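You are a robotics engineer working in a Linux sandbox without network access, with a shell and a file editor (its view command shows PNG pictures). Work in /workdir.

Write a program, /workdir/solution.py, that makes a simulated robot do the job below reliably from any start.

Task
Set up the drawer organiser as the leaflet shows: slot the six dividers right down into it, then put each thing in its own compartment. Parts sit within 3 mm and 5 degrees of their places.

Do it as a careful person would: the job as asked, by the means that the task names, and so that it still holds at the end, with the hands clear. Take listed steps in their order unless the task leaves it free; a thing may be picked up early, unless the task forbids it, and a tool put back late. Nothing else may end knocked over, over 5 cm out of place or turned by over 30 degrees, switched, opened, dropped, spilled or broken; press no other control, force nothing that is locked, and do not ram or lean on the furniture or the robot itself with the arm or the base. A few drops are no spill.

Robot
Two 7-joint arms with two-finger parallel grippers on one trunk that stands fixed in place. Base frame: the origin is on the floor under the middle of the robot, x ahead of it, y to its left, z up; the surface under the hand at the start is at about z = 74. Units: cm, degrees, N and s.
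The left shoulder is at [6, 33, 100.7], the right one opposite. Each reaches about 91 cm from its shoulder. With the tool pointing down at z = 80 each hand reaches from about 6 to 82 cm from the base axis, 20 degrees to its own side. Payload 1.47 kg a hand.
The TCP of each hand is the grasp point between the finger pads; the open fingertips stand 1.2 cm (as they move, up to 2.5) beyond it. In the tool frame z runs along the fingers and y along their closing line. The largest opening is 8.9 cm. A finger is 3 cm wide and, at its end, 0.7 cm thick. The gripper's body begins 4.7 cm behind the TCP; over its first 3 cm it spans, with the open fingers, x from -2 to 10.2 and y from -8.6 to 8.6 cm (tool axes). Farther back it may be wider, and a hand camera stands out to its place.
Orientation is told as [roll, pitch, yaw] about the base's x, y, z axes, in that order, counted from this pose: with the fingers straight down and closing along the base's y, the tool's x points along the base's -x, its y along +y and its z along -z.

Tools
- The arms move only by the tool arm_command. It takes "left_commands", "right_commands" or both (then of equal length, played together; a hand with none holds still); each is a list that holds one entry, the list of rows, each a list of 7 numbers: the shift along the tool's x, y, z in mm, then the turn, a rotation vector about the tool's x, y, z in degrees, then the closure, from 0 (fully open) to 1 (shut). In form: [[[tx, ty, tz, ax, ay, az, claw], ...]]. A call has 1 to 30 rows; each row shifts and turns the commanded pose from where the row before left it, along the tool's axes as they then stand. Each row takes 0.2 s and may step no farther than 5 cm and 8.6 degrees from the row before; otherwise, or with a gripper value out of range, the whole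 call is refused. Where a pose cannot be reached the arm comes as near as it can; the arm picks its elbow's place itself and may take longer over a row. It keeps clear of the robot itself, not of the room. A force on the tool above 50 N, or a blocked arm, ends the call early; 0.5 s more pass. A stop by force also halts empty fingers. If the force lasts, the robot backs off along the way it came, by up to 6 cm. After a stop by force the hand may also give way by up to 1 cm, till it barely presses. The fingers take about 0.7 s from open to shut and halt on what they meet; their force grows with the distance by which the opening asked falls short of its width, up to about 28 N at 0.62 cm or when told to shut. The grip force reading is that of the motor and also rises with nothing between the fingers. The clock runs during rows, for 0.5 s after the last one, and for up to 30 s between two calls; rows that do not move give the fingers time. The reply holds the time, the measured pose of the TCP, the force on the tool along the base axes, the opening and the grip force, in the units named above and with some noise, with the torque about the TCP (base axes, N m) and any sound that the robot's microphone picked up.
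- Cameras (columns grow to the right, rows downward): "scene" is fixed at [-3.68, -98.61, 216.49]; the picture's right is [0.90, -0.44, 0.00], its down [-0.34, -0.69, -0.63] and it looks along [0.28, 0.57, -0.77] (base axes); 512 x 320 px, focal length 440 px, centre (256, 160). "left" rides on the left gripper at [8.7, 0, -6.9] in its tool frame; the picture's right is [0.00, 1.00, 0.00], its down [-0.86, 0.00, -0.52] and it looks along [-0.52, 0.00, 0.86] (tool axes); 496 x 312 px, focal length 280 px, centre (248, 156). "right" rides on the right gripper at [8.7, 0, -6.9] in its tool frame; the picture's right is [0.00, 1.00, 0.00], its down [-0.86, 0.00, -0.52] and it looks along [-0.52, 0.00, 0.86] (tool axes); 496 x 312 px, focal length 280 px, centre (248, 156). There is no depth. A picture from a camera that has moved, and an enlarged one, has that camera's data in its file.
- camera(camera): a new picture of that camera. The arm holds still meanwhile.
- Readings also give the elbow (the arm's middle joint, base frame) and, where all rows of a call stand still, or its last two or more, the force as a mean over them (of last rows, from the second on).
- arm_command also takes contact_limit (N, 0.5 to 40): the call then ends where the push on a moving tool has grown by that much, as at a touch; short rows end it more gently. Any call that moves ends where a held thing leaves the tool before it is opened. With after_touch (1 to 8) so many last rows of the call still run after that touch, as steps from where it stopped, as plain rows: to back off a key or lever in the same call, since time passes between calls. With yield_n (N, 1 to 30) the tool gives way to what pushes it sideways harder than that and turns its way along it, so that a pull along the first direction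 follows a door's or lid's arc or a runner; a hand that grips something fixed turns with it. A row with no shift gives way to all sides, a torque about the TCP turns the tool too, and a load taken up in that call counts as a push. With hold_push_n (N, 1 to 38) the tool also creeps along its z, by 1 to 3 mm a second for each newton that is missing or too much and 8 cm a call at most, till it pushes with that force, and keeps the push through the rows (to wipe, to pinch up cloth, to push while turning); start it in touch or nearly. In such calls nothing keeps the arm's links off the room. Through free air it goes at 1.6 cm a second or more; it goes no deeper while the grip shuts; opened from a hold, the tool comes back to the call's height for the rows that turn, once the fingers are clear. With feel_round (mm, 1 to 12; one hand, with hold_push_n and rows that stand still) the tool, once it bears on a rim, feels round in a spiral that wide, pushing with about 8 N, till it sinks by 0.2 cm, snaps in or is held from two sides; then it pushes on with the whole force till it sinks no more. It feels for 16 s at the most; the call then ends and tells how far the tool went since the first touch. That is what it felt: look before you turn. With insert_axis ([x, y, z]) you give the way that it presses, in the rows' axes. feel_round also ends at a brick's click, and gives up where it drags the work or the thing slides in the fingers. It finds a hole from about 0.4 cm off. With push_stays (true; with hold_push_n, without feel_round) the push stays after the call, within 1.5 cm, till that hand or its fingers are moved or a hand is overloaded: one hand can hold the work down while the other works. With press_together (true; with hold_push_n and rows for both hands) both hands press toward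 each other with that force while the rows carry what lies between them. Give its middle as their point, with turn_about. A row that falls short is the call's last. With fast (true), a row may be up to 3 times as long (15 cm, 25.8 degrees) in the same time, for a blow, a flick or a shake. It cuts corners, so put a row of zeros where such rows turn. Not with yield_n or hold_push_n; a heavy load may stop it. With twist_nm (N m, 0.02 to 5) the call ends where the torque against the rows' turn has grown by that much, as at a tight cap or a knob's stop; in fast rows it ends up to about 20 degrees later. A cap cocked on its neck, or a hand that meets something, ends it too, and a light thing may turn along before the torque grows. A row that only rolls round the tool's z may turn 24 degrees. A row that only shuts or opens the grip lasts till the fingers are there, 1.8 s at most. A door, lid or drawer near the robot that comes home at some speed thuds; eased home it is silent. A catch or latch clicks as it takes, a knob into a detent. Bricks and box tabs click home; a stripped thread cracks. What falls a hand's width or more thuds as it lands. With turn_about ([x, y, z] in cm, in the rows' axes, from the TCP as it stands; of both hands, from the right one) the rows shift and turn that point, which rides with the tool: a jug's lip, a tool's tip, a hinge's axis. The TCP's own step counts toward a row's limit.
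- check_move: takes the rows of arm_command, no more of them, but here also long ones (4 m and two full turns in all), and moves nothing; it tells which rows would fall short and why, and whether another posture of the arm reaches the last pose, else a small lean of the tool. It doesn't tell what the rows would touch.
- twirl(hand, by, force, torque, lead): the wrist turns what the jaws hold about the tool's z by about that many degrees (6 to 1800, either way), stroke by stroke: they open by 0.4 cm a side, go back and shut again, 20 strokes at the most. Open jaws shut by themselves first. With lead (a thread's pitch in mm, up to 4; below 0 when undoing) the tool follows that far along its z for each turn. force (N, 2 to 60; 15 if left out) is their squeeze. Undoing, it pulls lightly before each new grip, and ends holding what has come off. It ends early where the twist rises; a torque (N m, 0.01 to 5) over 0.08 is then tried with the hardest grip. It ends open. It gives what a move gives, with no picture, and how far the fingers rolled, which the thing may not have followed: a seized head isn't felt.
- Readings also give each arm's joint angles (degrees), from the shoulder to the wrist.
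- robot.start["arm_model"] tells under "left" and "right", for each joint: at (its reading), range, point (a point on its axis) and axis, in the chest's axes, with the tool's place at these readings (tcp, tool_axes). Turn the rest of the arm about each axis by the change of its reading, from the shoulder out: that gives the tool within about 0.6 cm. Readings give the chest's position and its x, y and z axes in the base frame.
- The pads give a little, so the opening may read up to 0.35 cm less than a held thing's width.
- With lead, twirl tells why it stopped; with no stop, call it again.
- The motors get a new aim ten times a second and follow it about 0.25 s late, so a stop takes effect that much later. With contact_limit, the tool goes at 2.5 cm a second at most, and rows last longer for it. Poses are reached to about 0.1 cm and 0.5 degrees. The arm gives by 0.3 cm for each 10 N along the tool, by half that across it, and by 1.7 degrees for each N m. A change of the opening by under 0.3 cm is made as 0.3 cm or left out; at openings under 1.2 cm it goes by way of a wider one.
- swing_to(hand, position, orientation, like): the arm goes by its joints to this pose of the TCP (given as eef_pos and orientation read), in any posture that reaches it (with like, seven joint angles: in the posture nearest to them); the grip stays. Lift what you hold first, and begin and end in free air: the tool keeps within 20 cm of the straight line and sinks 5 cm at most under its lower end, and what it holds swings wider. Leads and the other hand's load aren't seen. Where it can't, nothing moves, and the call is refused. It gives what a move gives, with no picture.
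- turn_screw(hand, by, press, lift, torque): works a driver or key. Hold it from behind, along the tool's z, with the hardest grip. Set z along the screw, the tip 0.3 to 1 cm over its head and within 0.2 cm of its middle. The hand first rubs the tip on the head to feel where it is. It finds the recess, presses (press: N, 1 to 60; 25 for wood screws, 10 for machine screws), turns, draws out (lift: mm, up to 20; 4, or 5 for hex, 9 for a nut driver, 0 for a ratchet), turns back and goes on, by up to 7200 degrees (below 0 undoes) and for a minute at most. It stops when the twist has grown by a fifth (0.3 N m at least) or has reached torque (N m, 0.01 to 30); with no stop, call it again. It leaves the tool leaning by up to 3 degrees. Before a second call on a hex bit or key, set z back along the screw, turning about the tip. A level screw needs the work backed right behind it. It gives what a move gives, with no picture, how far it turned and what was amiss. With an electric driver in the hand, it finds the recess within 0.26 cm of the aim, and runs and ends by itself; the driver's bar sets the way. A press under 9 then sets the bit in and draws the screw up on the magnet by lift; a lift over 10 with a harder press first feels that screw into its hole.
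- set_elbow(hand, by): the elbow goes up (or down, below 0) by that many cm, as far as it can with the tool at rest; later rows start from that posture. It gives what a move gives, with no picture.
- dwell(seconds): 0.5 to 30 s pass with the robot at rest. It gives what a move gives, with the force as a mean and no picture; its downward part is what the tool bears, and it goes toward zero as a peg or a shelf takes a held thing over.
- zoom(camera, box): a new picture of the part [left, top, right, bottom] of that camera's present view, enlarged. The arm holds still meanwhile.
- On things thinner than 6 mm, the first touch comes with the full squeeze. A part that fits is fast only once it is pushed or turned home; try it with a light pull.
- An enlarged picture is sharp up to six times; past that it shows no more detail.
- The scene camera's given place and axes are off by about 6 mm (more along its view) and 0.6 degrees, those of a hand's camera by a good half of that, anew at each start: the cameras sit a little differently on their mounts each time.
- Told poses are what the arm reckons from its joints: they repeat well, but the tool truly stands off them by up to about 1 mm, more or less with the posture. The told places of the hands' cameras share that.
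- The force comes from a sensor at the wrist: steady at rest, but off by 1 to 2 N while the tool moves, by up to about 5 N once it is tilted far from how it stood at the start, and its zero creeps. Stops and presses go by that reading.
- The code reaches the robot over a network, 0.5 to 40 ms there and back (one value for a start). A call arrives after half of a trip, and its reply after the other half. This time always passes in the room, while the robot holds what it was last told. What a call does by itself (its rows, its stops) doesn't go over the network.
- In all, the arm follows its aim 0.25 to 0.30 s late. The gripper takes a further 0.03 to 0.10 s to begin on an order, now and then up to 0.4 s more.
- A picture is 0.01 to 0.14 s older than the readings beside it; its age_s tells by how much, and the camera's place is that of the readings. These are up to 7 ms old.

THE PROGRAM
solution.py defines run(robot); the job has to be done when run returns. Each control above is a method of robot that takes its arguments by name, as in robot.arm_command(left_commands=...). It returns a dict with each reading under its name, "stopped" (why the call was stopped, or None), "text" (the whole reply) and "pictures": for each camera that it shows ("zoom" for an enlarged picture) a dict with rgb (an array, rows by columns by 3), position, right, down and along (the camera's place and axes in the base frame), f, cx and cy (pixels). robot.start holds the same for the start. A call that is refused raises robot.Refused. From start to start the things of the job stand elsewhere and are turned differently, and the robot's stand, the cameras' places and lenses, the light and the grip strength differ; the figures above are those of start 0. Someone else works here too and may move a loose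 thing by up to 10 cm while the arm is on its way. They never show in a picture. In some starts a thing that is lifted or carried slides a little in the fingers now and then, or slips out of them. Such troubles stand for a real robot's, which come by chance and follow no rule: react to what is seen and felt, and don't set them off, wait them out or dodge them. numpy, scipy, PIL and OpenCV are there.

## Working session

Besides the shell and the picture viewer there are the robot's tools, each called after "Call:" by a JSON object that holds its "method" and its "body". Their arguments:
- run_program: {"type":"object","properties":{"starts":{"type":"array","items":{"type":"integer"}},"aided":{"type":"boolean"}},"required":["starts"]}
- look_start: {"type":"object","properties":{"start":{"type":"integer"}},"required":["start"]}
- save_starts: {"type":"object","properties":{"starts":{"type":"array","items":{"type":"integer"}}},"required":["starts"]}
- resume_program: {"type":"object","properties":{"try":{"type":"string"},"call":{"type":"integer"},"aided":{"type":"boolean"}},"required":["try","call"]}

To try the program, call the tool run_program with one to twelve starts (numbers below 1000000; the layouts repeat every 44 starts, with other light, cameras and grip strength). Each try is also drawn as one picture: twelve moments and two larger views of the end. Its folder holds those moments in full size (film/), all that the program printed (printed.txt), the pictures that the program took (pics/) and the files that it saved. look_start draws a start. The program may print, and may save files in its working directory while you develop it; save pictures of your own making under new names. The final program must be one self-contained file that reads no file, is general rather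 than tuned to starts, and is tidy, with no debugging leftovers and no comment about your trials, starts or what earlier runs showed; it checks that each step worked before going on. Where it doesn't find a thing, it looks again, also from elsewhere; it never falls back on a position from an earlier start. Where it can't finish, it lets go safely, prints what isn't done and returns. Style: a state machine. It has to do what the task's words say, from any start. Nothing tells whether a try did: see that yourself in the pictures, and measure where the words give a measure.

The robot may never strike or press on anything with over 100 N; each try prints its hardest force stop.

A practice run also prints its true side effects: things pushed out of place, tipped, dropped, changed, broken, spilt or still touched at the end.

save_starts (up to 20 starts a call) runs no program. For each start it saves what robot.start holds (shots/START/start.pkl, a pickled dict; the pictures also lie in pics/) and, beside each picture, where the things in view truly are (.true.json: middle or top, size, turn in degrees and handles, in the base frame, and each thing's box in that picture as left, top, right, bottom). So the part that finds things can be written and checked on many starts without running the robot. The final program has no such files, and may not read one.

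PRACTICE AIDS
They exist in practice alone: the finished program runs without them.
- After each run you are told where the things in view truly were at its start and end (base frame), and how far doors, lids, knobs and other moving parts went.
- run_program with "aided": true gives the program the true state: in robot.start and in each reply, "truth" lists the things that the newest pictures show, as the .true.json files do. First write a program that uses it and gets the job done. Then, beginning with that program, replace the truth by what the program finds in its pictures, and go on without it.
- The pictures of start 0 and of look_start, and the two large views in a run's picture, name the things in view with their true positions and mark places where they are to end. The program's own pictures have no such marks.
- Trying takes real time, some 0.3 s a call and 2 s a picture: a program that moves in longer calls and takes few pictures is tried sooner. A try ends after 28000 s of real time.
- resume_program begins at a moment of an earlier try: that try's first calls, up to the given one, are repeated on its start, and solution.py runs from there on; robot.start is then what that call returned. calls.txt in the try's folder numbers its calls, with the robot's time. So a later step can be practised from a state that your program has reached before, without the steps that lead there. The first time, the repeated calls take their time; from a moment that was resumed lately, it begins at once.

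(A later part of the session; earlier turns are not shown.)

Call:
{"method": "run_program", "body": {"starts": [20,21,22,23,24,25,26,27,28,29,30,31], "aided": true}}

```text
start 20: the program ran to its end; ended at 1208 s after 657 calls; force stops 0; side effects: none; picture: runs/018_start20/film.png
truly, at the start (base frame, cm): drawer organiser middle [56.1, 11.5, 75.8], turned -91.0 degrees; long divider middle [61.0, 49.2, 76.0], turned 2.0 degrees; long divider middle [61.1, 46.0, 76.0], turned 2.0 degrees; cross divider middle [61.2, 42.8, 76.0], turned 2.0 degrees; cross divider middle [61.3, 39.6, 76.0], turned 2.0 degrees; cross divider middle [61.4, 36.4, 76.0], turned 2.0 degrees; short divider middle [61.5, 33.2, 76.0], turned 2.0 degrees; memo cube middle [57.3, -22.4, 76.5], turned -93.0 degrees; staple box middle [73.0, -1.7, 76.1], turned -87.0 degrees; paper clip tub middle [49.3, -30.2, 76.4], turned -90.0 degrees; hole punch middle [67.8, -11.2, 76.6], turned 0.0 degrees; address stamp middle [61.4, -31.3, 77.3], turned 55.0 degrees; correction fluid bottle middle [76.0, 5.4, 77.7], turned -99.0 degrees; battery carton middle [49.0, -21.0, 77.0], turned -102.0 degrees; paste pot middle [73.4, 20.1, 77.0], turned 36.0 degrees; block rubber middle [68.2, -31.6, 75.4], turned 100.0 degrees
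truly, at the end (base frame, cm): drawer organiser middle [56.1, 11.6, 75.8], turned -91.0 degrees; long divider middle [58.7, 11.6, 75.9], turned -91.0 degrees; long divider middle [53.5, 11.7, 75.9], turned -91.0 degrees; cross divider middle [56.3, 19.6, 75.9], turned -1.0 degrees; cross divider middle [56.2, 14.8, 75.9], turned -1.0 degrees; cross divider middle [56.1, 8.4, 75.9], turned -1.0 degrees; short divider middle [59.0, 3.5, 75.9], turned -1.0 degrees; memo cube middle [50.3, 22.9, 76.6], turned -91.0 degrees; staple box middle [50.3, 17.3, 76.2], turned -91.0 degrees; paper clip tub middle [50.2, 11.8, 76.5], turned -46.0 degrees; hole punch middle [49.9, 2.9, 76.7], turned 89.0 degrees; address stamp middle [56.3, 22.9, 77.4], turned 88.0 degrees; correction fluid bottle middle [56.2, 17.2, 77.8], turned -96.0 degrees; battery carton middle [56.1, 11.6, 77.1], turned -91.0 degrees; paste pot middle [56.1, 5.9, 77.1], turned 35.0 degrees; block rubber middle [55.9, 0.4, 75.5], turned 89.0 degrees
Place: the right hand was stopped: stopped in row 7 (right hand): the held thing left the tool; the commanded pose is now the measured one
Place: the left hand was stopped: stopped in row 7 (left hand): the held thing left the tool; the commanded pose is now the measured one
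All parts are in their places.

start 21: the program ran to its end; ended at 992 s after 545 calls; force stops 0; side effects: none; picture: runs/018_start21/film.png
truly, at the start (base frame, cm): drawer organiser middle [48.0, -3.8, 75.8], turned -83.0 degrees; long divider middle [55.3, 34.2, 76.0], turned 2.0 degrees; long divider middle [55.3, 31.0, 76.0], turned 2.0 degrees; cross divider middle [55.4, 27.8, 76.0], turned 2.0 degrees; cross divider middle [55.5, 24.6, 76.0], turned 2.0 degrees; cross divider middle [55.6, 21.4, 76.0], turned 2.0 degrees; short divider middle [55.7, 18.2, 76.0], turned 2.0 degrees; memo cube middle [53.9, -37.6, 76.5], turned -11.0 degrees; staple box middle [68.0, -16.7, 76.1], turned -87.0 degrees; paper clip tub middle [42.5, -44.8, 76.4], turned -159.0 degrees; hole punch middle [62.8, -26.2, 76.6], turned 0.0 degrees; address stamp middle [49.9, -45.2, 77.3], turned -113.0 degrees; correction fluid bottle middle [70.7, -9.6, 77.7], turned -51.0 degrees; battery carton middle [44.0, -36.0, 77.0], turned -102.0 degrees; paste pot middle [68.0, 4.3, 77.0], turned -90.0 degrees; block rubber middle [63.8, -44.8, 75.4], turned -115.0 degrees
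truly, at the end (base frame, cm): drawer organiser middle [48.0, -3.8, 75.8], turned -83.0 degrees; long divider middle [45.4, -4.1, 75.9], turned -83.0 degrees; long divider middle [50.5, -3.5, 75.9], turned -83.0 degrees; cross divider middle [47.0, 4.1, 75.9], turned 7.0 degrees; cross divider middle [47.6, -0.6, 75.9], turned 7.0 degrees; cross divider middle [48.4, -7.0, 75.9], turned 7.0 degrees; short divider middle [52.0, -11.4, 75.9], turned 7.0 degrees; memo cube middle [40.7, 6.6, 76.6], turned 6.0 degrees; staple box middle [41.4, 1.0, 76.2], turned -82.0 degrees; hole punch middle [43.0, -13.3, 76.7], turned 97.0 degrees; address stamp middle [46.6, 7.4, 77.4], turned -83.0 degrees; correction fluid bottle middle [47.2, 1.7, 77.8], turned -44.0 degrees; battery carton middle [48.0, -3.9, 77.1], turned -83.0 degrees; paste pot middle [48.6, -9.4, 77.1], turned -100.0 degrees; block rubber middle [49.4, -14.9, 75.5], turned -83.0 degrees; washi tape roll middle [52.6, 8.2, 76.0], turned -38.0 degrees
All parts are in their places.

start 22: the program ran to its end; ended at 1058 s after 592 calls; force stops 0; side effects: none; picture: runs/018_start22/film.png
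truly, at the start (base frame, cm): drawer organiser middle [55.0, -1.4, 75.8], turned -87.0 degrees; long divider middle [59.5, 34.3, 76.0], turned 2.0 degrees; long divider middle [59.7, 31.1, 76.0], turned 2.0 degrees; cross divider middle [59.8, 27.9, 76.0], turned 2.0 degrees; cross divider middle [59.9, 24.7, 76.0], turned 2.0 degrees; cross divider middle [60.0, 21.5, 76.0], turned 2.0 degrees; short divider middle [60.1, 18.3, 76.0], turned 2.0 degrees; memo cube middle [58.3, -34.4, 76.5], turned 81.0 degrees; staple box middle [73.0, -16.7, 76.1], turned -87.0 degrees; paper clip tub middle [49.3, -45.2, 76.4], turned -90.0 degrees; hole punch middle [67.8, -26.2, 76.6], turned 0.0 degrees; address stamp middle [59.0, -45.2, 77.3], turned -70.0 degrees; correction fluid bottle middle [73.0, -9.7, 77.7], turned -90.0 degrees; battery carton middle [49.0, -36.0, 77.0], turned -102.0 degrees; paste pot middle [75.9, 4.9, 77.0], turned -130.0 degrees; block rubber middle [68.8, -44.8, 75.4], turned -115.0 degrees
truly, at the end (base frame, cm): drawer organiser middle [55.0, -1.5, 75.8], turned -87.0 degrees; long divider middle [52.4, -1.6, 75.9], turned -87.0 degrees; long divider middle [57.6, -1.4, 75.9], turned -87.0 degrees; cross divider middle [54.9, 1.7, 75.9], turned 3.0 degrees; cross divider middle [54.7, 6.5, 75.9], turned 3.0 degrees; cross divider middle [55.2, -4.7, 75.9], turned 3.0 degrees; short divider middle [58.5, -9.4, 75.9], turned 3.0 degrees; memo cube middle [48.4, 9.4, 76.6], turned 93.0 degrees; staple box middle [48.7, 3.8, 76.2], turned -88.0 degrees; paper clip tub middle [49.0, -1.7, 76.5], turned -15.0 degrees; hole punch middle [49.4, -10.6, 76.7], turned 92.0 degrees; address stamp middle [54.5, 9.7, 77.4], turned -90.0 degrees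; correction fluid bottle middle [54.7, 4.0, 77.8], turned -86.0 degrees; battery carton middle [55.0, -1.5, 77.1], turned -87.0 degrees; paste pot middle [55.2, -7.1, 77.1], turned -126.0 degrees; block rubber middle [55.5, -12.7, 75.5], turned -88.0 degrees
All parts are in their places.

start 23: the program ran to its end; ended at 1214 s after 641 calls; force stops 0; side effects: none; picture: runs/018_start23/film.png
truly, at the start (base frame, cm): drawer organiser middle [48.0, 15.6, 75.8], turned -92.0 degrees; long divider middle [53.7, 54.1, 76.0], turned 1.0 degrees; long divider middle [53.8, 50.9, 76.0], turned 1.0 degrees; cross divider middle [53.9, 47.7, 76.0], turned 1.0 degrees; cross divider middle [53.9, 44.5, 76.0], turned 1.0 degrees; cross divider middle [54.0, 41.3, 76.0], turned 1.0 degrees; short divider middle [54.1, 38.1, 76.0], turned 1.0 degrees; memo cube middle [53.7, -16.0, 76.5], turned -81.0 degrees; staple box middle [69.7, 3.1, 76.1], turned 4.0 degrees; paper clip tub middle [44.3, -25.2, 76.4], turned -90.0 degrees; hole punch middle [62.8, -6.2, 76.6], turned 0.0 degrees; address stamp middle [55.6, -23.9, 77.3], turned 70.0 degrees; correction fluid bottle middle [68.0, 10.3, 77.7], turned -90.0 degrees; battery carton middle [44.0, -16.0, 77.0], turned -102.0 degrees; paste pot middle [70.0, 24.7, 77.0], turned -177.0 degrees; block rubber middle [63.8, -24.8, 75.4], turned -115.0 degrees
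truly, at the end (base frame, cm): drawer organiser middle [48.1, 15.5, 75.8], turned -92.0 degrees; long divider middle [45.5, 15.6, 75.9], turned -92.0 degrees; long divider middle [50.7, 15.4, 75.9], turned -92.0 degrees; cross divider middle [48.0, 12.3, 75.9], turned -2.0 degrees; cross divider middle [48.3, 23.5, 75.9], turned -2.0 degrees; cross divider middle [48.2, 18.7, 75.9], turned -2.0 degrees; short divider middle [50.9, 7.4, 75.9], turned -2.0 degrees; memo cube middle [42.4, 26.9, 76.6], turned -92.0 degrees; staple box middle [42.2, 21.3, 76.2], turned 89.0 degrees; paper clip tub middle [42.0, 15.6, 76.5], turned -45.0 degrees; hole punch middle [41.8, 6.9, 76.7], turned 88.0 degrees; address stamp middle [48.5, 26.7, 77.4], turned 89.0 degrees; correction fluid bottle middle [48.2, 21.1, 77.8], turned -92.0 degrees; battery carton middle [48.0, 15.5, 77.1], turned -91.0 degrees; paste pot middle [47.9, 9.8, 77.1], turned -179.0 degrees; block rubber middle [47.8, 4.3, 75.5], turned -91.0 degrees
Slot: the left hand was stopped: stopped in row 5 (left hand): the held thing left the tool; the commanded pose is now the measured one
Slot: the left hand was stopped: stopped in row 6 (left hand): the held thing left the tool; the commanded pose is now the measured one
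All parts are in their places.

start 24: the program ran to its end; ended at 1016 s after 557 calls; force stops 0; side effects: none; picture: runs/018_start24/film.png
truly, at the start (base frame, cm): drawer organiser middle [44.6, 11.3, 75.8], turned -90.0 degrees; long divider middle [49.5, 48.5, 76.0], turned 0.0 degrees; long divider middle [49.5, 45.3, 76.0], turned 0.0 degrees; cross divider middle [49.5, 42.1, 76.0], turned 0.0 degrees; cross divider middle [49.5, 38.9, 76.0], turned 0.0 degrees; cross divider middle [49.5, 35.7, 76.0], turned 0.0 degrees; short divider middle [49.5, 32.5, 76.0], turned 0.0 degrees; memo cube middle [45.3, -22.3, 76.5], turned -54.0 degrees; staple box middle [64.5, -1.3, 76.1], turned -76.0 degrees; paper clip tub middle [37.4, -33.2, 76.4], turned 122.0 degrees; hole punch middle [56.8, -11.6, 76.6], turned 1.0 degrees; address stamp middle [49.2, -31.9, 77.3], turned 120.0 degrees; correction fluid bottle middle [63.5, 6.8, 77.7], turned 55.0 degrees; battery carton middle [36.2, -23.1, 77.0], turned -60.0 degrees; paste pot middle [61.5, 19.7, 77.0], turned 113.0 degrees; block rubber middle [56.7, -30.3, 75.4], turned -151.0 degrees
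truly, at the end (base frame, cm): drawer organiser middle [44.7, 11.2, 75.8], turned -90.0 degrees; long divider middle [42.1, 11.1, 75.9], turned -90.0 degrees; long divider middle [47.3, 11.2, 75.9], turned -90.0 degrees; cross divider middle [44.6, 19.1, 75.9], turned 0.0 degrees; cross divider middle [44.7, 14.4, 75.9], turned 1.0 degrees; cross divider middle [44.7, 7.9, 75.9], turned 0.0 degrees; short divider middle [47.8, 3.1, 75.9], turned 0.0 degrees; memo cube middle [38.6, 22.3, 76.6], turned 0.0 degrees; staple box middle [38.7, 16.7, 76.2], turned -88.0 degrees; paper clip tub middle [38.6, 11.1, 76.5], turned -177.0 degrees; hole punch middle [38.7, 2.3, 76.7], turned 91.0 degrees; address stamp middle [44.6, 22.3, 77.4], turned 90.0 degrees; correction fluid bottle middle [44.5, 16.8, 77.8], turned 54.0 degrees; battery carton middle [44.6, 11.2, 77.1], turned -90.0 degrees; paste pot middle [44.8, 5.5, 77.1], turned 99.0 degrees; block rubber middle [44.8, -0.1, 75.5], turned -88.0 degrees
All parts are in their places.

start 25: the program ran to its end; ended at 1118 s after 610 calls; force stops 0; side effects: none; picture: runs/018_start25/film.png
truly, at the start (base frame, cm): drawer organiser middle [50.4, 12.0, 75.8], turned -93.0 degrees; long divider middle [54.5, 48.5, 76.0], turned 0.0 degrees; long divider middle [54.5, 45.3, 76.0], turned 0.0 degrees; cross divider middle [54.5, 42.1, 76.0], turned 0.0 degrees; cross divider middle [54.5, 38.9, 76.0], turned 0.0 degrees; cross divider middle [54.5, 35.7, 76.0], turned 0.0 degrees; short divider middle [54.5, 32.5, 76.0], turned 0.0 degrees; memo cube middle [51.3, -22.1, 76.5], turned -81.0 degrees; staple box middle [68.0, -1.7, 76.1], turned -87.0 degrees; paper clip tub middle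 [42.0, -31.4, 76.4], turned -90.0 degrees; hole punch middle [60.4, -12.3, 76.6], turned 0.0 degrees; address stamp middle [51.7, -31.3, 77.3], turned -70.0 degrees; correction fluid bottle middle [67.3, 4.3, 77.7], turned 83.0 degrees; battery carton middle [41.6, -22.2, 77.0], turned -102.0 degrees; paste pot middle [68.0, 19.3, 77.0], turned -90.0 degrees; block rubber middle [61.5, -30.8, 75.4], turned -115.0 degrees
truly, at the end (base frame, cm): drawer organiser middle [50.5, 12.2, 75.8], turned -93.0 degrees; long divider middle [47.9, 12.3, 75.9], turned -93.0 degrees; long divider middle [53.1, 12.0, 75.9], turned -93.0 degrees; cross divider middle [50.7, 15.4, 75.9], turned -3.0 degrees; cross divider middle [50.9, 20.2, 75.9], turned -3.0 degrees; cross divider middle [50.3, 9.0, 75.9], turned -3.0 degrees; short divider middle [53.1, 4.0, 75.9], turned -3.0 degrees; memo cube middle [45.1, 23.6, 76.6], turned -93.0 degrees; staple box middle [44.8, 18.1, 76.2], turned -92.0 degrees; paper clip tub middle [44.6, 12.6, 76.5], turned -47.0 degrees; hole punch middle [44.0, 3.7, 76.7], turned 87.0 degrees; address stamp middle [51.0, 23.4, 77.4], turned -93.0 degrees; correction fluid bottle middle [50.7, 17.7, 77.8], turned 80.0 degrees; battery carton middle [50.5, 12.2, 77.1], turned -93.0 degrees; paste pot middle [50.3, 6.6, 77.1], turned -93.0 degrees; block rubber middle [49.9, 1.0, 75.5], turned -94.0 degrees
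All parts are in their places.

start 26: the program ran to its end; ended at 1176 s after 647 calls; force stops 0; side effects: none; picture: runs/018_start26/film.png
truly, at the start (base frame, cm): drawer organiser middle [38.2, 1.2, 75.8], turned -93.0 degrees; long divider middle [41.6, 38.7, 76.0], turned -1.0 degrees; long divider middle [41.6, 35.5, 76.0], turned -1.0 degrees; cross divider middle [41.5, 32.3, 76.0], turned -1.0 degrees; cross divider middle [41.5, 29.1, 76.0], turned -1.0 degrees; cross divider middle [41.5, 25.9, 76.0], turned -1.0 degrees; short divider middle [41.4, 22.7, 76.0], turned -1.0 degrees; memo cube middle [42.2, -31.6, 76.5], turned -79.0 degrees; staple box middle [58.0, -11.7, 76.1], turned -87.0 degrees; paper clip tub middle [33.3, -41.2, 76.4], turned -88.0 degrees; hole punch middle [50.9, -21.5, 76.6], turned 2.0 degrees; address stamp middle [40.7, -40.2, 77.3], turned 114.0 degrees; correction fluid bottle middle [58.0, -4.7, 77.7], turned -90.0 degrees; battery carton middle [32.6, -32.1, 77.0], turned -100.0 degrees; paste pot middle [58.0, 9.3, 77.0], turned -90.0 degrees; block rubber middle [49.5, -38.7, 75.4], turned 88.0 degrees
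truly, at the end (base frame, cm): drawer organiser middle [38.3, 1.1, 75.8], turned -92.0 degrees; long divider middle [35.7, 1.2, 75.9], turned -92.0 degrees; long divider middle [40.9, 1.0, 75.9], turned -92.0 degrees; cross divider middle [38.6, 9.1, 75.9], turned -2.0 degrees; cross divider middle [38.4, 4.3, 75.9], turned -2.0 degrees; cross divider middle [38.2, -2.1, 75.9], turned -2.0 degrees; short divider middle [41.0, -7.0, 75.9], turned -2.0 degrees; memo cube middle [32.7, 12.5, 76.6], turned -92.0 degrees; staple box middle [32.5, 6.8, 76.2], turned -93.0 degrees; paper clip tub middle [32.4, 1.2, 76.5], turned -15.0 degrees; hole punch middle [31.9, -7.5, 76.7], turned 88.0 degrees; address stamp middle [38.8, 12.2, 77.4], turned 85.0 degrees; correction fluid bottle middle [38.4, 6.6, 77.8], turned -94.0 degrees; battery carton middle [38.3, 1.0, 77.1], turned -92.0 degrees; paste pot middle [38.1, -4.5, 77.1], turned -91.0 degrees; block rubber middle [37.8, -10.2, 75.5], turned 88.0 degrees
Slot: the left hand was stopped: stopped in row 5 (left hand): the held thing left the tool; the commanded pose is now the measured one
Place: the right hand was stopped: stopped in row 9 (right hand): the held thing left the tool; the commanded pose is now the measured one
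All parts are in their places.

start 27: the program ran to its end; ended at 1064 s after 590 calls; force stops 0; side effects: none; picture: runs/018_start27/film.png
truly, at the start (base frame, cm): drawer organiser middle [49.9, -3.2, 75.8], turned -92.0 degrees; long divider middle [54.5, 33.5, 76.0], turned 0.0 degrees; long divider middle [54.5, 30.3, 76.0], turned 0.0 degrees; cross divider middle [54.5, 27.1, 76.0], turned 0.0 degrees; cross divider middle [54.5, 23.9, 76.0], turned 0.0 degrees; cross divider middle [54.5, 20.7, 76.0], turned 0.0 degrees; short divider middle [54.5, 17.5, 76.0], turned 0.0 degrees; memo cube middle [53.4, -36.9, 76.5], turned -81.0 degrees; staple box middle [68.0, -16.7, 76.1], turned -87.0 degrees; paper clip tub middle [44.0, -46.2, 76.4], turned -90.0 degrees; hole punch middle [62.4, -27.1, 76.6], turned 0.0 degrees; address stamp middle [53.7, -46.1, 77.3], turned -70.0 degrees; correction fluid bottle middle [70.7, -8.8, 77.7], turned 137.0 degrees; battery carton middle [43.7, -37.0, 77.0], turned -102.0 degrees; paste pot middle [68.0, 4.3, 77.0], turned -90.0 degrees; block rubber middle [63.5, -45.7, 75.4], turned -115.0 degrees
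truly, at the end (base frame, cm): drawer organiser middle [49.9, -3.2, 75.8], turned -92.0 degrees; long divider middle [47.4, -3.1, 75.9], turned -92.0 degrees; long divider middle [52.6, -3.3, 75.9], turned -92.0 degrees; cross divider middle [50.1, 0.0, 75.9], turned -2.0 degrees; cross divider middle [49.9, -6.4, 75.9], turned -2.0 degrees; cross divider middle [50.2, 4.8, 75.9], turned -2.0 degrees; short divider middle [52.8, -11.3, 75.9], turned -2.0 degrees; memo cube middle [44.3, 8.1, 76.6], turned -92.0 degrees; staple box middle [44.1, 2.5, 76.2], turned -92.0 degrees; paper clip tub middle [43.9, -3.1, 76.5], turned -17.0 degrees; hole punch middle [43.6, -11.9, 76.7], turned 88.0 degrees; address stamp middle [50.3, 8.0, 77.4], turned -93.0 degrees; correction fluid bottle middle [50.1, 2.4, 77.8], turned 135.0 degrees; battery carton middle [50.0, -3.2, 77.1], turned -92.0 degrees; paste pot middle [49.9, -8.8, 77.1], turned -93.0 degrees; block rubber middle [49.7, -14.4, 75.5], turned -90.0 degrees
All parts are in their places.

start 28: the program ran to its end; ended at 1187 s after 660 calls; force stops 0; side effects: none; picture: runs/018_start28/film.png
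truly, at the start (base frame, cm): drawer organiser middle [52.9, 17.3, 75.8], turned -93.0 degrees; long divider middle [59.5, 53.5, 76.0], turned 0.0 degrees; long divider middle [59.5, 50.3, 76.0], turned 0.0 degrees; cross divider middle [59.5, 47.1, 76.0], turned 0.0 degrees; cross divider middle [59.5, 43.9, 76.0], turned 0.0 degrees; cross divider middle [59.5, 40.7, 76.0], turned 0.0 degrees; short divider middle [59.5, 37.5, 76.0], turned 0.0 degrees; memo cube middle [56.1, -17.7, 76.5], turned 9.0 degrees; staple box middle [73.0, 3.3, 76.1], turned -87.0 degrees; paper clip tub middle [49.2, -28.0, 76.4], turned -84.0 degrees; hole punch middle [65.6, -7.1, 76.6], turned 6.0 degrees; address stamp middle [58.9, -27.0, 77.3], turned -64.0 degrees; correction fluid bottle middle [74.0, 8.9, 77.7], turned 7.0 degrees; battery carton middle [46.3, -17.7, 77.0], turned 38.0 degrees; paste pot middle [75.6, 23.5, 77.0], turned -81.0 degrees; block rubber middle [64.7, -24.3, 75.4], turned 101.0 degrees
truly, at the end (base frame, cm): drawer organiser middle [53.0, 17.3, 75.8], turned -93.0 degrees; long divider middle [50.3, 17.4, 75.9], turned -93.0 degrees; long divider middle [55.5, 17.1, 75.9], turned -93.0 degrees; cross divider middle [53.4, 25.2, 75.9], turned -3.0 degrees; cross divider middle [53.1, 20.5, 75.9], turned -3.0 degrees; cross divider middle [52.8, 14.1, 75.9], turned -3.0 degrees; short divider middle [55.6, 9.1, 75.9], turned -3.0 degrees; memo cube middle [47.5, 28.8, 76.6], turned -3.0 degrees; staple box middle [47.3, 23.2, 76.2], turned -93.0 degrees; paper clip tub middle [47.1, 17.5, 76.5], turned -42.0 degrees; hole punch middle [46.4, 8.8, 76.7], turned 87.0 degrees; address stamp middle [53.6, 28.4, 77.4], turned -93.0 degrees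; correction fluid bottle middle [53.2, 22.8, 77.8], turned 5.0 degrees; battery carton middle [53.0, 17.2, 77.1], turned 87.0 degrees; paste pot middle [52.6, 11.6, 77.1], turned -82.0 degrees; block rubber middle [52.4, 6.1, 75.5], turned 86.0 degrees
Pick: the memo cube is not where it was
All parts are in their places.

start 29: the program ran to its end; ended at 1283 s after 702 calls; force stops 0; side effects: none; picture: runs/018_start29/film.png
truly, at the start (base frame, cm): drawer organiser middle [39.4, 7.2, 75.8], turned -91.0 degrees; long divider middle [44.5, 43.5, 76.0], turned 0.0 degrees; long divider middle [44.5, 40.3, 76.0], turned 0.0 degrees; cross divider middle [44.5, 37.1, 76.0], turned 0.0 degrees; cross divider middle [44.5, 33.9, 76.0], turned 0.0 degrees; cross divider middle [44.5, 30.7, 76.0], turned 0.0 degrees; short divider middle [44.5, 27.5, 76.0], turned 0.0 degrees; memo cube middle [43.7, -26.0, 76.5], turned -81.0 degrees; staple box middle [58.0, -6.7, 76.1], turned -87.0 degrees; paper clip tub middle [34.3, -35.2, 76.4], turned -90.0 degrees; hole punch middle [52.8, -16.2, 76.6], turned 0.0 degrees; address stamp middle [41.4, -36.8, 77.3], turned 101.0 degrees; correction fluid bottle middle [58.0, 0.3, 77.7], turned -90.0 degrees; battery carton middle [34.0, -26.0, 77.0], turned -102.0 degrees; paste pot middle [56.3, 15.5, 77.0], turned 67.0 degrees; block rubber middle [53.8, -34.8, 75.4], turned -115.0 degrees
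truly, at the end (base frame, cm): drawer organiser middle [39.5, 7.2, 75.8], turned -91.0 degrees; long divider middle [36.9, 7.2, 75.9], turned -91.0 degrees; long divider middle [42.1, 7.1, 75.9], turned -91.0 degrees; cross divider middle [39.7, 15.1, 75.9], turned -1.0 degrees; cross divider middle [39.6, 10.4, 75.9], turned -2.0 degrees; cross divider middle [39.4, 3.9, 75.9], turned -1.0 degrees; short divider middle [42.4, -0.9, 75.9], turned -1.0 degrees; memo cube middle [33.7, 18.5, 76.6], turned -92.0 degrees; staple box middle [33.7, 12.8, 76.2], turned -90.0 degrees; paper clip tub middle [33.4, 7.3, 76.5], turned -32.0 degrees; hole punch middle [33.3, -1.5, 76.7], turned 89.0 degrees; address stamp middle [39.7, 18.3, 77.4], turned 88.0 degrees; correction fluid bottle middle [39.6, 12.8, 77.8], turned -92.0 degrees; battery carton middle [39.6, 7.1, 77.1], turned -91.0 degrees; paste pot middle [39.3, 1.4, 77.1], turned 66.0 degrees; block rubber middle [39.0, -4.1, 75.5], turned -91.0 degrees
Pick: the stamp tin is not where it was
All parts are in their places.

start 30: the program ran to its end; ended at 1103 s after 609 calls; force stops 0; side effects: none; picture: runs/018_start30/film.png
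truly, at the start (base frame, cm): drawer organiser middle [44.0, 10.6, 75.8], turned -90.0 degrees; long divider middle [49.5, 48.5, 76.0], turned 0.0 degrees; long divider middle [49.5, 45.3, 76.0], turned 0.0 degrees; cross divider middle [49.5, 42.1, 76.0], turned 0.0 degrees; cross divider middle [49.5, 38.9, 76.0], turned 0.0 degrees; cross divider middle [49.5, 35.7, 76.0], turned 0.0 degrees; short divider middle [49.5, 32.5, 76.0], turned 0.0 degrees; memo cube middle [50.7, -22.0, 76.5], turned 89.0 degrees; staple box middle [64.2, -1.6, 76.1], turned 24.0 degrees; paper clip tub middle [38.7, -32.0, 76.4], turned -87.0 degrees; hole punch middle [56.3, -12.2, 76.6], turned 3.0 degrees; address stamp middle [48.4, -31.5, 77.3], turned -67.0 degrees; correction fluid bottle middle [63.0, 5.3, 77.7], turned -90.0 degrees; battery carton middle [36.2, -24.3, 77.0], turned 71.0 degrees; paste pot middle [61.5, 20.2, 77.0], turned 44.0 degrees; block rubber middle [56.8, -29.1, 75.4], turned -123.0 degrees
truly, at the end (base frame, cm): drawer organiser middle [44.1, 10.5, 75.8], turned -90.0 degrees; long divider middle [41.5, 10.5, 75.9], turned -90.0 degrees; long divider middle [46.7, 10.5, 75.9], turned -89.0 degrees; cross divider middle [44.0, 18.5, 75.9], turned 0.0 degrees; cross divider middle [44.1, 7.3, 75.9], turned 0.0 degrees; cross divider middle [44.0, 13.7, 75.9], turned 1.0 degrees; short divider middle [47.2, 2.5, 75.9], turned 0.0 degrees; staple box middle [38.1, 16.0, 76.2], turned 90.0 degrees; paper clip tub middle [38.2, 10.4, 76.5], turned -42.0 degrees; hole punch middle [38.1, 1.7, 76.7], turned 90.0 degrees; address stamp middle [43.9, 21.7, 77.4], turned -90.0 degrees; correction fluid bottle middle [43.9, 16.2, 77.8], turned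 -90.0 degrees; battery carton middle [44.0, 10.4, 77.1], turned 91.0 degrees; paste pot middle [44.1, 5.0, 77.1], turned 30.0 degrees; block rubber middle [44.2, -0.7, 75.5], turned -90.0 degrees; washi tape roll middle [49.9, 21.8, 76.0], turned -72.0 degrees
Pick: the stamp tin is not where it was
All parts are in their places.

start 31: the program ran to its end; ended at 1154 s after 645 calls; force stops 0; side effects: none; picture: runs/018_start31/film.png
truly, at the start (base frame, cm): drawer organiser middle [45.4, 7.7, 75.8], turned -90.0 degrees; long divider middle [49.5, 43.5, 76.0], turned 0.0 degrees; long divider middle [49.5, 40.3, 76.0], turned 0.0 degrees; cross divider middle [49.5, 37.1, 76.0], turned 0.0 degrees; cross divider middle [49.5, 33.9, 76.0], turned 0.0 degrees; cross divider middle [49.5, 30.7, 76.0], turned 0.0 degrees; short divider middle [49.5, 27.5, 76.0], turned 0.0 degrees; memo cube middle [51.7, -24.0, 76.5], turned 97.0 degrees; staple box middle [63.0, -6.7, 76.1], turned -87.0 degrees; paper clip tub middle [38.9, -36.5, 76.4], turned -93.0 degrees; hole punch middle [57.8, -16.2, 76.6], turned 0.0 degrees; address stamp middle [49.0, -35.2, 77.3], turned -70.0 degrees; correction fluid bottle middle [61.4, 1.8, 77.7], turned 64.0 degrees; battery carton middle [36.5, -27.7, 77.0], turned -81.0 degrees; paste pot middle [63.3, 13.1, 77.0], turned -14.0 degrees; block rubber middle [56.8, -36.0, 75.4], turned 10.0 degrees
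truly, at the end (base frame, cm): drawer organiser middle [45.6, 7.7, 75.8], turned -90.0 degrees; long divider middle [43.0, 7.7, 75.9], turned -90.0 degrees; long divider middle [48.2, 7.7, 75.9], turned -90.0 degrees; cross divider middle [45.6, 10.9, 75.9], turned 0.0 degrees; cross divider middle [45.5, 4.5, 75.9], turned -1.0 degrees; cross divider middle [45.6, 15.7, 75.9], turned 0.0 degrees; short divider middle [48.6, -0.4, 75.9], turned 0.0 degrees; memo cube middle [39.6, 18.9, 76.6], turned 180.0 degrees; staple box middle [39.6, 13.5, 76.2], turned -90.0 degrees; paper clip tub middle [39.5, 7.7, 76.5], turned -95.0 degrees; hole punch middle [39.4, -1.1, 76.7], turned 90.0 degrees; address stamp middle [45.7, 18.9, 77.4], turned -90.0 degrees; correction fluid bottle middle [45.5, 13.4, 77.8], turned 66.0 degrees; battery carton middle [45.5, 7.7, 77.1], turned -91.0 degrees; paste pot middle [45.6, 2.1, 77.1], turned -15.0 degrees; block rubber middle [45.5, -3.4, 75.5], turned 88.0 degrees
Place: the right hand was stopped: stopped in row 16 (right hand): the held thing left the tool; the commanded pose is now the measured one
Pick: the paper clip tub is not where it was
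All parts are in their places.
```

```bash
cd /workdir && python score.py 018 && python margins.py 018 | tail -40 && grep -h -A12 "left the tool" runs/018_start31/log.txt | cut -c1-220 | head -40
```

```text
018_start20 wall 1202 mean 0.6 max 1.4 nudges 1 blocked 0 troubles 2 []
018_start21 wall 1036 mean 0.7 max 1.4 nudges 0 blocked 0 troubles 0 []
018_start22 wall 1051 mean 0.5 max 1.0 nudges 2 blocked 0 troubles 0 ['address stamp 0.1mm -3deg z0.0 t0']
018_start23 wall 1275 mean 0.5 max 1.3 nudges 1 blocked 0 troubles 2 []
018_start24 wall 1052 mean 0.9 max 1.5 nudges 0 blocked 0 troubles 0 []
018_start25 wall 1137 mean 0.7 max 1.8 nudges 1 blocked 1 troubles 0 ['washi tape roll 1.8mm 0deg z0.0 t0']
018_start26 wall 1193 mean 0.7 max 1.5 nudges 0 blocked 1 troubles 2 ['address stamp 1.3mm -3deg z0.0 t0']
018_start27 wall 1048 mean 0.9 max 1.6 nudges 1 blocked 0 troubles 0 []
018_start28 wall 1233 mean 0.9 max 1.5 nudges 0 blocked 1 troubles 1 []
018_start29 wall 1277 mean 1.0 max 2.8 nudges 7 blocked 0 troubles 1 ['block rubber 2.8mm 0deg z0.0 t0', 'paste pot 2.2mm 0deg z-0.0 t0']
018_start30 wall 1156 mean 0.8 max 1.8 nudges 2 blocked 0 troubles 1 ['correction fluid bottle 1.8mm 0deg z-0.0 t0']
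018_start31 wall 1191 mean 14.4 max 246.0 nudges 1 blocked 1 troubles 2 ['rubber band tub 246.0mm 0deg z-0.1 t0', 'correction fluid bottle 1.7mm 0deg z-0.0 t0']
('above high', 'long divider') 26 med 0.76 0.51@018_start20:f18 0.54@018_start25:f29 0.57@018_start30:f18 0.58@018_start25:f18
('above high', 'paper clip tub') 14 med 0.60 0.50@018_start23:f205 0.52@018_start29:f202 0.56@018_start25:f198 0.58@018_start20:f215
('above high', 'rubber band tub') 12 med 0.63 0.51@018_start27:f129 0.57@018_start28:f139 0.60@018_start31:f134 0.63@018_start20:f151
('above high', 'short divider') 13 med 0.78 0.47@018_start25:f75 0.54@018_start23:f85 0.59@018_start28:f75 0.68@018_start24:f70
('above high', 'stamp tin') 14 med 0.72 0.45@018_start23:f109 0.64@018_start30:f94 0.65@018_start26:f108 0.66@018_start21:f94
('above low', 'long divider') 26 med 0.55 0.36@018_start21:f30 0.37@018_start28:f30 0.43@018_start25:f19 0.44@018_start21:f19
('above low', 'memo cube') 13 med 0.96 0.09@018_start28:f212 0.87@018_start25:f207 0.95@018_start21:f191 0.95@018_start26:f216
('above low', 'paper clip tub') 14 med 0.46 0.13@018_start31:f197 0.44@018_start28:f204 0.44@018_start29:f203 0.45@018_start20:f216
('above low', 'rubber band tub') 12 med 0.59 0.40@018_start27:f130 0.49@018_start21:f127 0.49@018_start31:f135 0.53@018_start23:f150
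('above low', 'short divider') 13 med 0.57 0.26@018_start23:f86 0.45@018_start30:f71 0.48@018_start22:f71 0.54@018_start31:f76
('above low', 'stamp tin') 14 med 0.57 0.27@018_start30:f95 0.29@018_start29:f95 0.40@018_start28:f100 0.45@018_start25:f100
('along', 'short divider') 13 med 0.63 0.42@018_start23:f84 0.49@018_start25:f74 0.60@018_start21:f69 0.62@018_start28:f74
('checked', 'block rubber') 13 med 0.67 0.49@018_start29:f158 0.49@018_start29:f161 0.51@018_start26:f155 0.55@018_start25:f157
('checked', 'hole punch') 18 med 0.61 0.45@018_start28:f231 0.54@018_start20:f238 0.54@018_start25:f221 0.55@018_start27:f208
('search', 'hole punch') 20 med 0.63 0.49@018_start29:f93 0.51@018_start29:f110 0.53@018_start25:f98 0.53@018_start26:f107
('search', 'long divider') 27 med 0.57 0.48@018_start22:f15 0.48@018_start23:f15 0.48@018_start25:f15 0.49@018_start23:f25
('search', 'short divider') 15 med 0.72 0.47@018_start23:f16 0.61@018_start23:f83 0.61@018_start25:f16 0.63@018_start24:f16
('searchscore', 'hole punch') 20 med 0.33 0.19@018_start29:f110 0.19@018_start29:f93 0.27@018_start28:f98 0.28@018_start25:f98
('searchscore', 'paper clip tub') 19 med 0.65 0.24@018_start31:f194 0.38@018_start31:f200 0.52@018_start29:f100 0.52@018_start29:f83
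('searchscore', 'rubber band tub') 15 med 0.58 0.30@018_start29:f108 0.30@018_start29:f91 0.51@018_start27:f91 0.52@018_start21:f91
('searchscore', 'staple box') 17 med 0.40 0.34@018_start23:f96 0.36@018_start24:f81 0.37@018_start30:f98 0.38@018_start30:f81
('searchscore', 'twine spool') 15 med 0.64 0.34@018_start29:f105 0.35@018_start29:f88 0.55@018_start28:f93 0.57@018_start24:f88
('slide', 'correction fluid bottle') 24 med 0.66 0.24@018_start21:f170 0.44@018_start31:f177 0.47@018_start26:f194 0.50@018_start23:f193
('slide', 'hole punch') 24 med 0.61 0.37@018_start21:f202 0.43@018_start29:f221 0.46@018_start25:f218 0.48@018_start25:f217
('slide', 'rubber band tub') 24 med 0.54 0.37@018_start30:f153 0.49@018_start27:f133 0.50@018_start21:f130 0.50@018_start29:f146
c520 f191 right STOPPED stopped in row 16 (right hand): the held thing left the tool; the commanded pose is now the measured one [39.20 -13.07 87.24 -180.20 0.10 0.00] F [-0.30 0.30 -0.50] M [-0.04 -0.09 0.02] w 4.25
c520 f191 TROUBLE the right hand was stopped: stopped in row 16 (right hand): the held thing left the tool; the commanded pose is now the measured one
c520 f191 == RECOVER paper clip tub 931.00 wall 1006
c522 f191 right swung [0.04 -0.02 -0.01 0.10 0.30 0.10] [-23 -37 -2 137 -1 79 -115]
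c523 f191 left swung [-0.03 -0.07 0.01 0.00 0.06 0.00] [32 -14 6 140 -17 39 51]
c524 f191 left at [41.75 7.82 92.06 180.00 20.10 0.00] err [-0.01 0.11 -0.05 0.00 -0.04 0.00] [31 -12 7 143 -19 34 54] elbow [4 32 130]
c525 f192    track <-0.05 0.02 0.00|0.0 0.0 0.15> 0.98 115
c525 f192    box <45.54 7.76 74.00|0.0 0.0 -90.56> 
c525 f192 == CHOOSE paper clip tub 941.30 wall 1015
c525 f192 == FIND paper clip tub 941.30 wall 1015
c527 f192 left swung [0.03 -0.02 0.03 0.20 -0.14 0.00] [-3 10 25 114 -21 36 36]
c529 f192 left at [59.54 23.34 96.02 89.60 21.20 -0.30] err [-0.00 -0.01 0.01 -0.40 0.06 -0.30] [-28 15 34 104 13 61 -92] elbow [18 36 127]
c531 f192 left swung [0.05 0.00 0.04 0.00 0.00 -0.30] [-24 -37 -1 137 0 79 -115]
c533 f192 right swung [0.01 0.02 -0.05 0.00 0.06 0.00] [16 19 17 100 -26 43 49]
```

```bash
cd /workdir && grep -h "checked\|nudge\|final\|== NUDGE" runs/018_start29/log.txt | cut -c1-230 | tail -58; echo; grep -h "rubber band\|paper clip" runs/018_start31/log.txt | grep -v "==" | cut -c1-230
```

```text
c280 f118 checked stamp tin right  <-0.07 -0.04 0.00|0.0 0.0 -0.83> off <-0.07 -0.04 0.00|0.0 0.0 -0.83> [0.76 0.76] 163 
c305 f126 checked washi tape roll right  <0.07 -0.01 0.00|0.0 0.0 0.00> off <0.07 -0.01 0.00|0.0 0.0 0.00> [0.81 0.81] 201 
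c331 f134 checked drawing pin box left  <0.06 -0.06 0.00|0.0 0.0 0.22> off <0.06 -0.06 0.00|0.0 0.0 0.22> [0.97 0.97] 398 
c353 f142 checked twine spool right  <-0.10 -0.01 0.00|0.0 0.0 -0.00> off <-0.10 -0.01 0.00|0.0 0.0 -0.00> [0.85 0.85] 176 
c373 f150 checked rubber band tub right  <0.02 -0.00 0.00|0.0 0.0 0.00> off <0.02 -0.00 0.00|0.0 0.0 0.00> [0.87 0.87] 172 
c397 f158 checked block rubber right  <0.02 0.42 0.00|0.0 0.0 -0.21> off <0.02 0.42 0.00|0.0 0.0 -0.21> [0.49 0.49] 75 TRUE-[0.04 0.03 0.00] yaw -1 tilt 0
c397 f158 == NUDGE block rubber 728.50 wall 828
c407 f158 nudge False [0.03 -0.03 0.03 -0.06 0.10 0.00] F [-1.20 -1.50 5.20] by [-0.45 0.06 0.00 0.21 0.00 0.00]
c411 f158 nudged [0.00 -0.06 -0.01 0.29 -0.20 0.10] F [-2.50 0.60 4.70]
c416 f161 checked block rubber right  <0.01 -0.18 0.00|0.0 0.0 0.28> off <0.01 -0.18 0.00|0.0 0.0 0.28> [0.49 0.49] 75 TRUE-[-0.13 0.03 0.00] yaw -0 tilt 0
c438 f169 checked paste pot left  <0.13 -0.06 0.00|0.0 0.0 -0.00> off <0.13 -0.06 0.00|0.0 0.0 -0.00> [0.83 0.83] 137 TRUE-[-0.01 0.04 0.00] yaw 0 tilt 0
c459 f177 checked battery carton left  <0.04 0.04 0.00|0.0 0.0 -0.22> off <0.04 0.04 0.00|0.0 0.0 -0.22> [0.95 0.95] 206 TRUE-[0.01 -0.03 0.00] yaw -0 tilt 0
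c486 f185 checked address stamp right  <0.01 -0.04 0.00|0.0 0.0 -0.45> off <0.01 -0.04 0.00|0.0 0.0 -0.45> [0.59 0.59] 195 TRUE-[-0.09 -0.01 0.00] yaw -0 tilt 0
c508 f193 checked correction fluid bottle left  <-0.05 -0.00 0.00|0.0 0.0 -0.00> off <-0.05 -0.00 0.00|0.0 0.0 -0.00> [0.85 0.85] 83 TRUE-[-0.04 -0.01 0.00] yaw 0 tilt 0
c531 f201 checked staple box left  <0.03 -0.06 0.00|0.0 0.0 1.70> off <0.03 -0.06 0.00|0.0 0.0 1.70> [0.94 0.94] 394 TRUE-[0.06 -0.00 0.00] yaw -0 tilt 0
c555 f209 checked paper clip tub right  <0.04 -0.07 0.00|0.0 0.0 -0.00> off <0.04 -0.07 0.00|0.0 0.0 -0.00> [0.93 0.93] 167 TRUE-[-0.05 0.10 0.00] yaw 0 tilt 0
c577 f217 checked memo cube right  <0.01 -0.11 0.00|0.0 0.0 -0.08> off <0.01 -0.11 0.00|0.0 0.0 -0.08> [0.80 0.80] 234 TRUE-[0.01 0.04 0.00] yaw -1 tilt 0
c602 f225 checked hole punch right  <0.26 -0.28 0.00|0.0 0.0 -0.07> off <0.26 -0.28 0.00|0.0 0.0 -0.07> [0.43 0.55] 130 TRUE-[0.32 0.31 0.00] yaw 0 tilt 0
c602 f225 == NUDGE hole punch 1100.50 wall 1157
c611 f225 nudge True [-0.01 -0.04 0.09 -0.08 0.40 -0.30] F [0.80 1.30 0.80] by [0.30 0.29 0.15 0.07 -0.00 0.00]
c612 f225 nudged [-0.02 -0.03 -0.09 -0.07 -0.20 0.10] F [0.90 0.50 -2.00]
c617 f228 checked hole punch left  <-0.23 0.17 0.00|0.0 0.0 -0.16> off <-0.23 0.17 0.00|0.0 0.0 -0.16> [0.88 0.88] 130 TRUE-[-0.12 0.08 0.00] yaw 0 tilt 0
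c617 f228 == NUDGE hole punch 1127.10 wall 1175
c626 f228 nudge True [-0.00 0.01 0.00 0.21 0.10 -0.30] F [-0.40 -0.50 0.90] by [-0.17 -0.23 0.15 0.16 0.00 0.00]
c627 f228 nudged [-0.02 -0.02 -0.04 -0.16 -0.10 -0.00] F [-0.30 -0.40 -0.40]
c632 f231 checked hole punch right  <0.28 0.08 0.00|0.0 0.0 0.45> off <0.28 0.08 0.00|0.0 0.0 0.45> [0.43 0.64] 130 TRUE-[-0.11 0.37 0.00] yaw -0 tilt 0
c632 f231 == NUDGE hole punch 1153.70 wall 1192
c641 f231 nudge True [-0.05 -0.04 -0.04 -0.01 0.10 0.10] F [0.40 0.10 0.20] by [-0.02 0.33 0.15 -0.45 0.00 0.00]
c643 f231 nudged [-0.01 -0.05 0.01 -0.05 -0.00 0.10] F [0.80 0.30 -1.40]
c648 f234 checked hole punch left  <-0.27 0.08 0.00|0.0 0.0 0.17> off <-0.27 0.08 0.00|0.0 0.0 0.17> [0.86 0.86] 130 TRUE-[-0.12 0.03 0.00] yaw 0 tilt 0
c648 f234 == NUDGE hole punch 1181.90 wall 1211
c656 f234 nudge True [-0.05 -0.03 0.04 -0.18 0.00 0.00] F [-0.80 -0.40 0.90] by [-0.04 -0.23 0.15 -0.17 0.00 0.00]
c658 f234 nudged [0.02 -0.02 0.02 0.17 0.00 0.00] F [-0.20 -0.40 -1.20]
c663 f237 checked hole punch right  <-0.43 -0.31 0.00|0.0 0.0 -0.11> off <-0.43 -0.31 0.00|0.0 0.0 -0.11> [0.41 0.60] 130 TRUE-[0.25 -0.33 0.00] yaw 0 tilt 0
c663 f237 == NUDGE hole punch 1208.80 wall 1229
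c668 f237 nudge True [0.01 0.04 0.04 -0.22 -0.10 0.30] F [0.60 -0.30 1.60] by [0.29 -0.48 0.15 0.11 0.00 0.00]
c671 f237 nudged [-0.02 0.04 0.06 0.39 -0.00 0.00] F [-0.10 -0.60 -1.00]
c676 f240 checked hole punch right  <0.33 0.11 0.00|0.0 0.0 0.45> off <0.33 0.11 0.00|0.0 0.0 0.45> [0.66 0.64] 130 TRUE-[-0.17 0.02 0.00] yaw -0 tilt 0
c676 f240 == NUDGE hole punch 1230.20 wall 1246
c686 f240 nudge True [0.02 -0.05 0.03 -0.02 -0.40 0.10] F [0.00 1.10 0.60] by [-0.12 0.38 0.15 -0.45 0.00 0.00]
c687 f240 nudged [-0.03 0.01 -0.09 -0.05 0.10 -0.00] F [0.80 0.50 -2.20]
c692 f243 checked hole punch left  <0.04 0.14 0.00|0.0 0.0 0.13> off <0.04 0.14 0.00|0.0 0.0 0.13> [0.83 0.83] 130 TRUE-[-0.09 0.06 0.00] yaw 0 tilt 0
c701 f245 final stamp tin <-0.10 -0.04 -0.00|0.0 0.0 -0.61> 0.87 
c701 f246 final washi tape roll <-0.00 0.01 -0.00|0.0 0.0 0.00> 0.77 
c701 f247 final drawing pin box <0.03 0.03 -0.00|0.0 0.0 0.22> 0.71 
c701 f248 final twine spool <-0.10 0.01 -0.00|0.0 0.0 0.00> 0.70 
c701 f249 final rubber band tub <0.02 -0.02 -0.00|0.0 0.0 0.00> 0.70 
c701 f250 final block rubber <0.02 -0.24 -0.00|0.0 0.0 -0.06> 0.75 TRUE-[-0.31 -0.02 0.00] yaw 0 tilt 0
c701 f251 final paste pot <0.12 -0.08 -0.00|0.0 0.0 -0.00> 0.82 TRUE-[-0.13 -0.11 0.00] yaw 0 tilt 0
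c701 f252 final battery carton <0.02 0.01 -0.00|0.0 0.0 -0.12> 0.84 TRUE-[0.05 -0.01 0.00] yaw 0 tilt 0
c701 f253 final address stamp <0.03 -0.07 -0.00|0.0 0.0 -0.12> 0.69 TRUE-[-0.09 -0.01 0.00] yaw -1 tilt 0
c701 f254 final correction fluid bottle <-0.04 -0.05 -0.00|0.0 0.0 -0.00> 0.75 TRUE-[-0.07 0.09 0.00] yaw 0 tilt 0
c701 f255 final staple box <0.02 -0.01 -0.00|0.0 0.0 0.81> 0.73 TRUE-[0.03 -0.04 0.00] yaw 1 tilt 0
c701 f256 final paper clip tub <0.02 -0.11 -0.00|0.0 0.0 -0.00> 0.78 TRUE-[-0.15 0.06 0.00] yaw 0 tilt 0
c701 f257 final memo cube <0.02 -0.07 -0.00|0.0 0.0 -0.15> 0.87 TRUE-[-0.09 0.06 0.00] yaw -1 tilt 0
c701 f258 final hole punch <-0.05 0.13 -0.00|0.0 0.0 0.10> 0.57 TRUE-[0.02 0.06 0.00] yaw 0 tilt 0

c239 f88 search paper clip tub 0.61 fit(<38.89 -36.44 74.40|0.0 0.0 0.00> s0.79 n239) TRUE-[0.01 -0.06 0.00] yaw 0 tilt 0 
c239 f96 search rubber band tub 0.56 fit(<48.98 -16.81 74.40|0.0 0.0 0.00> s0.89 n399)  
c357 f134 above rubber band tub high fit(<48.96 -16.73 74.40|0.0 0.0 0.00> s0.60 n212) [-0.02 0.08 0.00] 
c359 f135 above rubber band tub low fit(<48.97 -16.75 74.40|0.0 0.0 0.00> s0.49 n251) [0.01 -0.02 0.00] 
c376 f141 checked rubber band tub left  <-0.01 -0.01 0.00|0.0 0.0 -0.00> off <-0.01 -0.01 0.00|0.0 0.0 0.00> [0.77 0.77] 175 
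c514 f190 above paper clip tub high fit(<38.91 -36.51 74.40|0.0 0.0 0.00> s0.61 n205) [0.03 -0.06 0.00] TRUE-[-0.01 0.01 0.00] yaw 0 tilt 0
c516 f191 above paper clip tub low fit(<38.93 -36.51 74.40|0.0 0.0 0.00> s0.53 n247) [0.01 -0.00 0.00] TRUE-[-0.03 0.01 0.00] yaw 0 tilt 0
c541 f194 search paper clip tub 0.24 fit(<39.04 -16.88 74.40|0.0 0.0 0.00> s0.62 n351) TRUE-[-0.04 0.08 0.00] yaw 0 tilt 0 
c544 f196 above paper clip tub high fit(<39.04 -16.84 74.40|0.0 0.0 0.00> s0.61 n203) [0.00 0.03 0.00] TRUE-[-0.04 0.04 0.00] yaw 0 tilt 0
c546 f197 above paper clip tub low fit(<39.67 -16.84 74.40|0.0 0.0 0.00> s0.13 n253) [0.63 -0.00 0.00] TRUE-[0.63 -7.46 0.00] yaw 0 tilt 0
c546 f197 TROUBLE the paper clip tub is not where it was
c569 f200 search paper clip tub 0.38 fit(<40.34 -24.32 74.40|0.0 0.0 0.00> s0.84 n356) TRUE-[-0.04 0.02 0.00] yaw 0 tilt 0 
c572 f202 above paper clip tub high fit(<40.37 -24.35 74.40|0.0 0.0 0.00> s0.60 n203) [0.03 -0.03 0.00] TRUE-[-0.07 0.05 0.00] yaw 0 tilt 0
c574 f203 above paper clip tub low fit(<40.34 -24.32 74.40|0.0 0.0 0.00> s0.52 n248) [-0.03 0.03 0.00] TRUE-[-0.04 0.02 0.00] yaw 0 tilt 0
c593 f209 checked paper clip tub right  <0.10 0.02 0.00|0.0 0.0 0.00> off <0.10 0.02 0.00|0.0 0.0 0.00> [0.98 0.98] 161 TRUE-[-0.04 0.05 0.00] yaw 0 tilt 0
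c643 f231 final rubber band tub <-0.00 -0.00 -0.00|0.0 0.0 0.00> 0.82 
c643 f238 final paper clip tub <0.08 0.01 -0.00|0.0 0.0 0.00> 0.81 TRUE-[-0.05 -0.04 0.00] yaw 0 tilt 0
```

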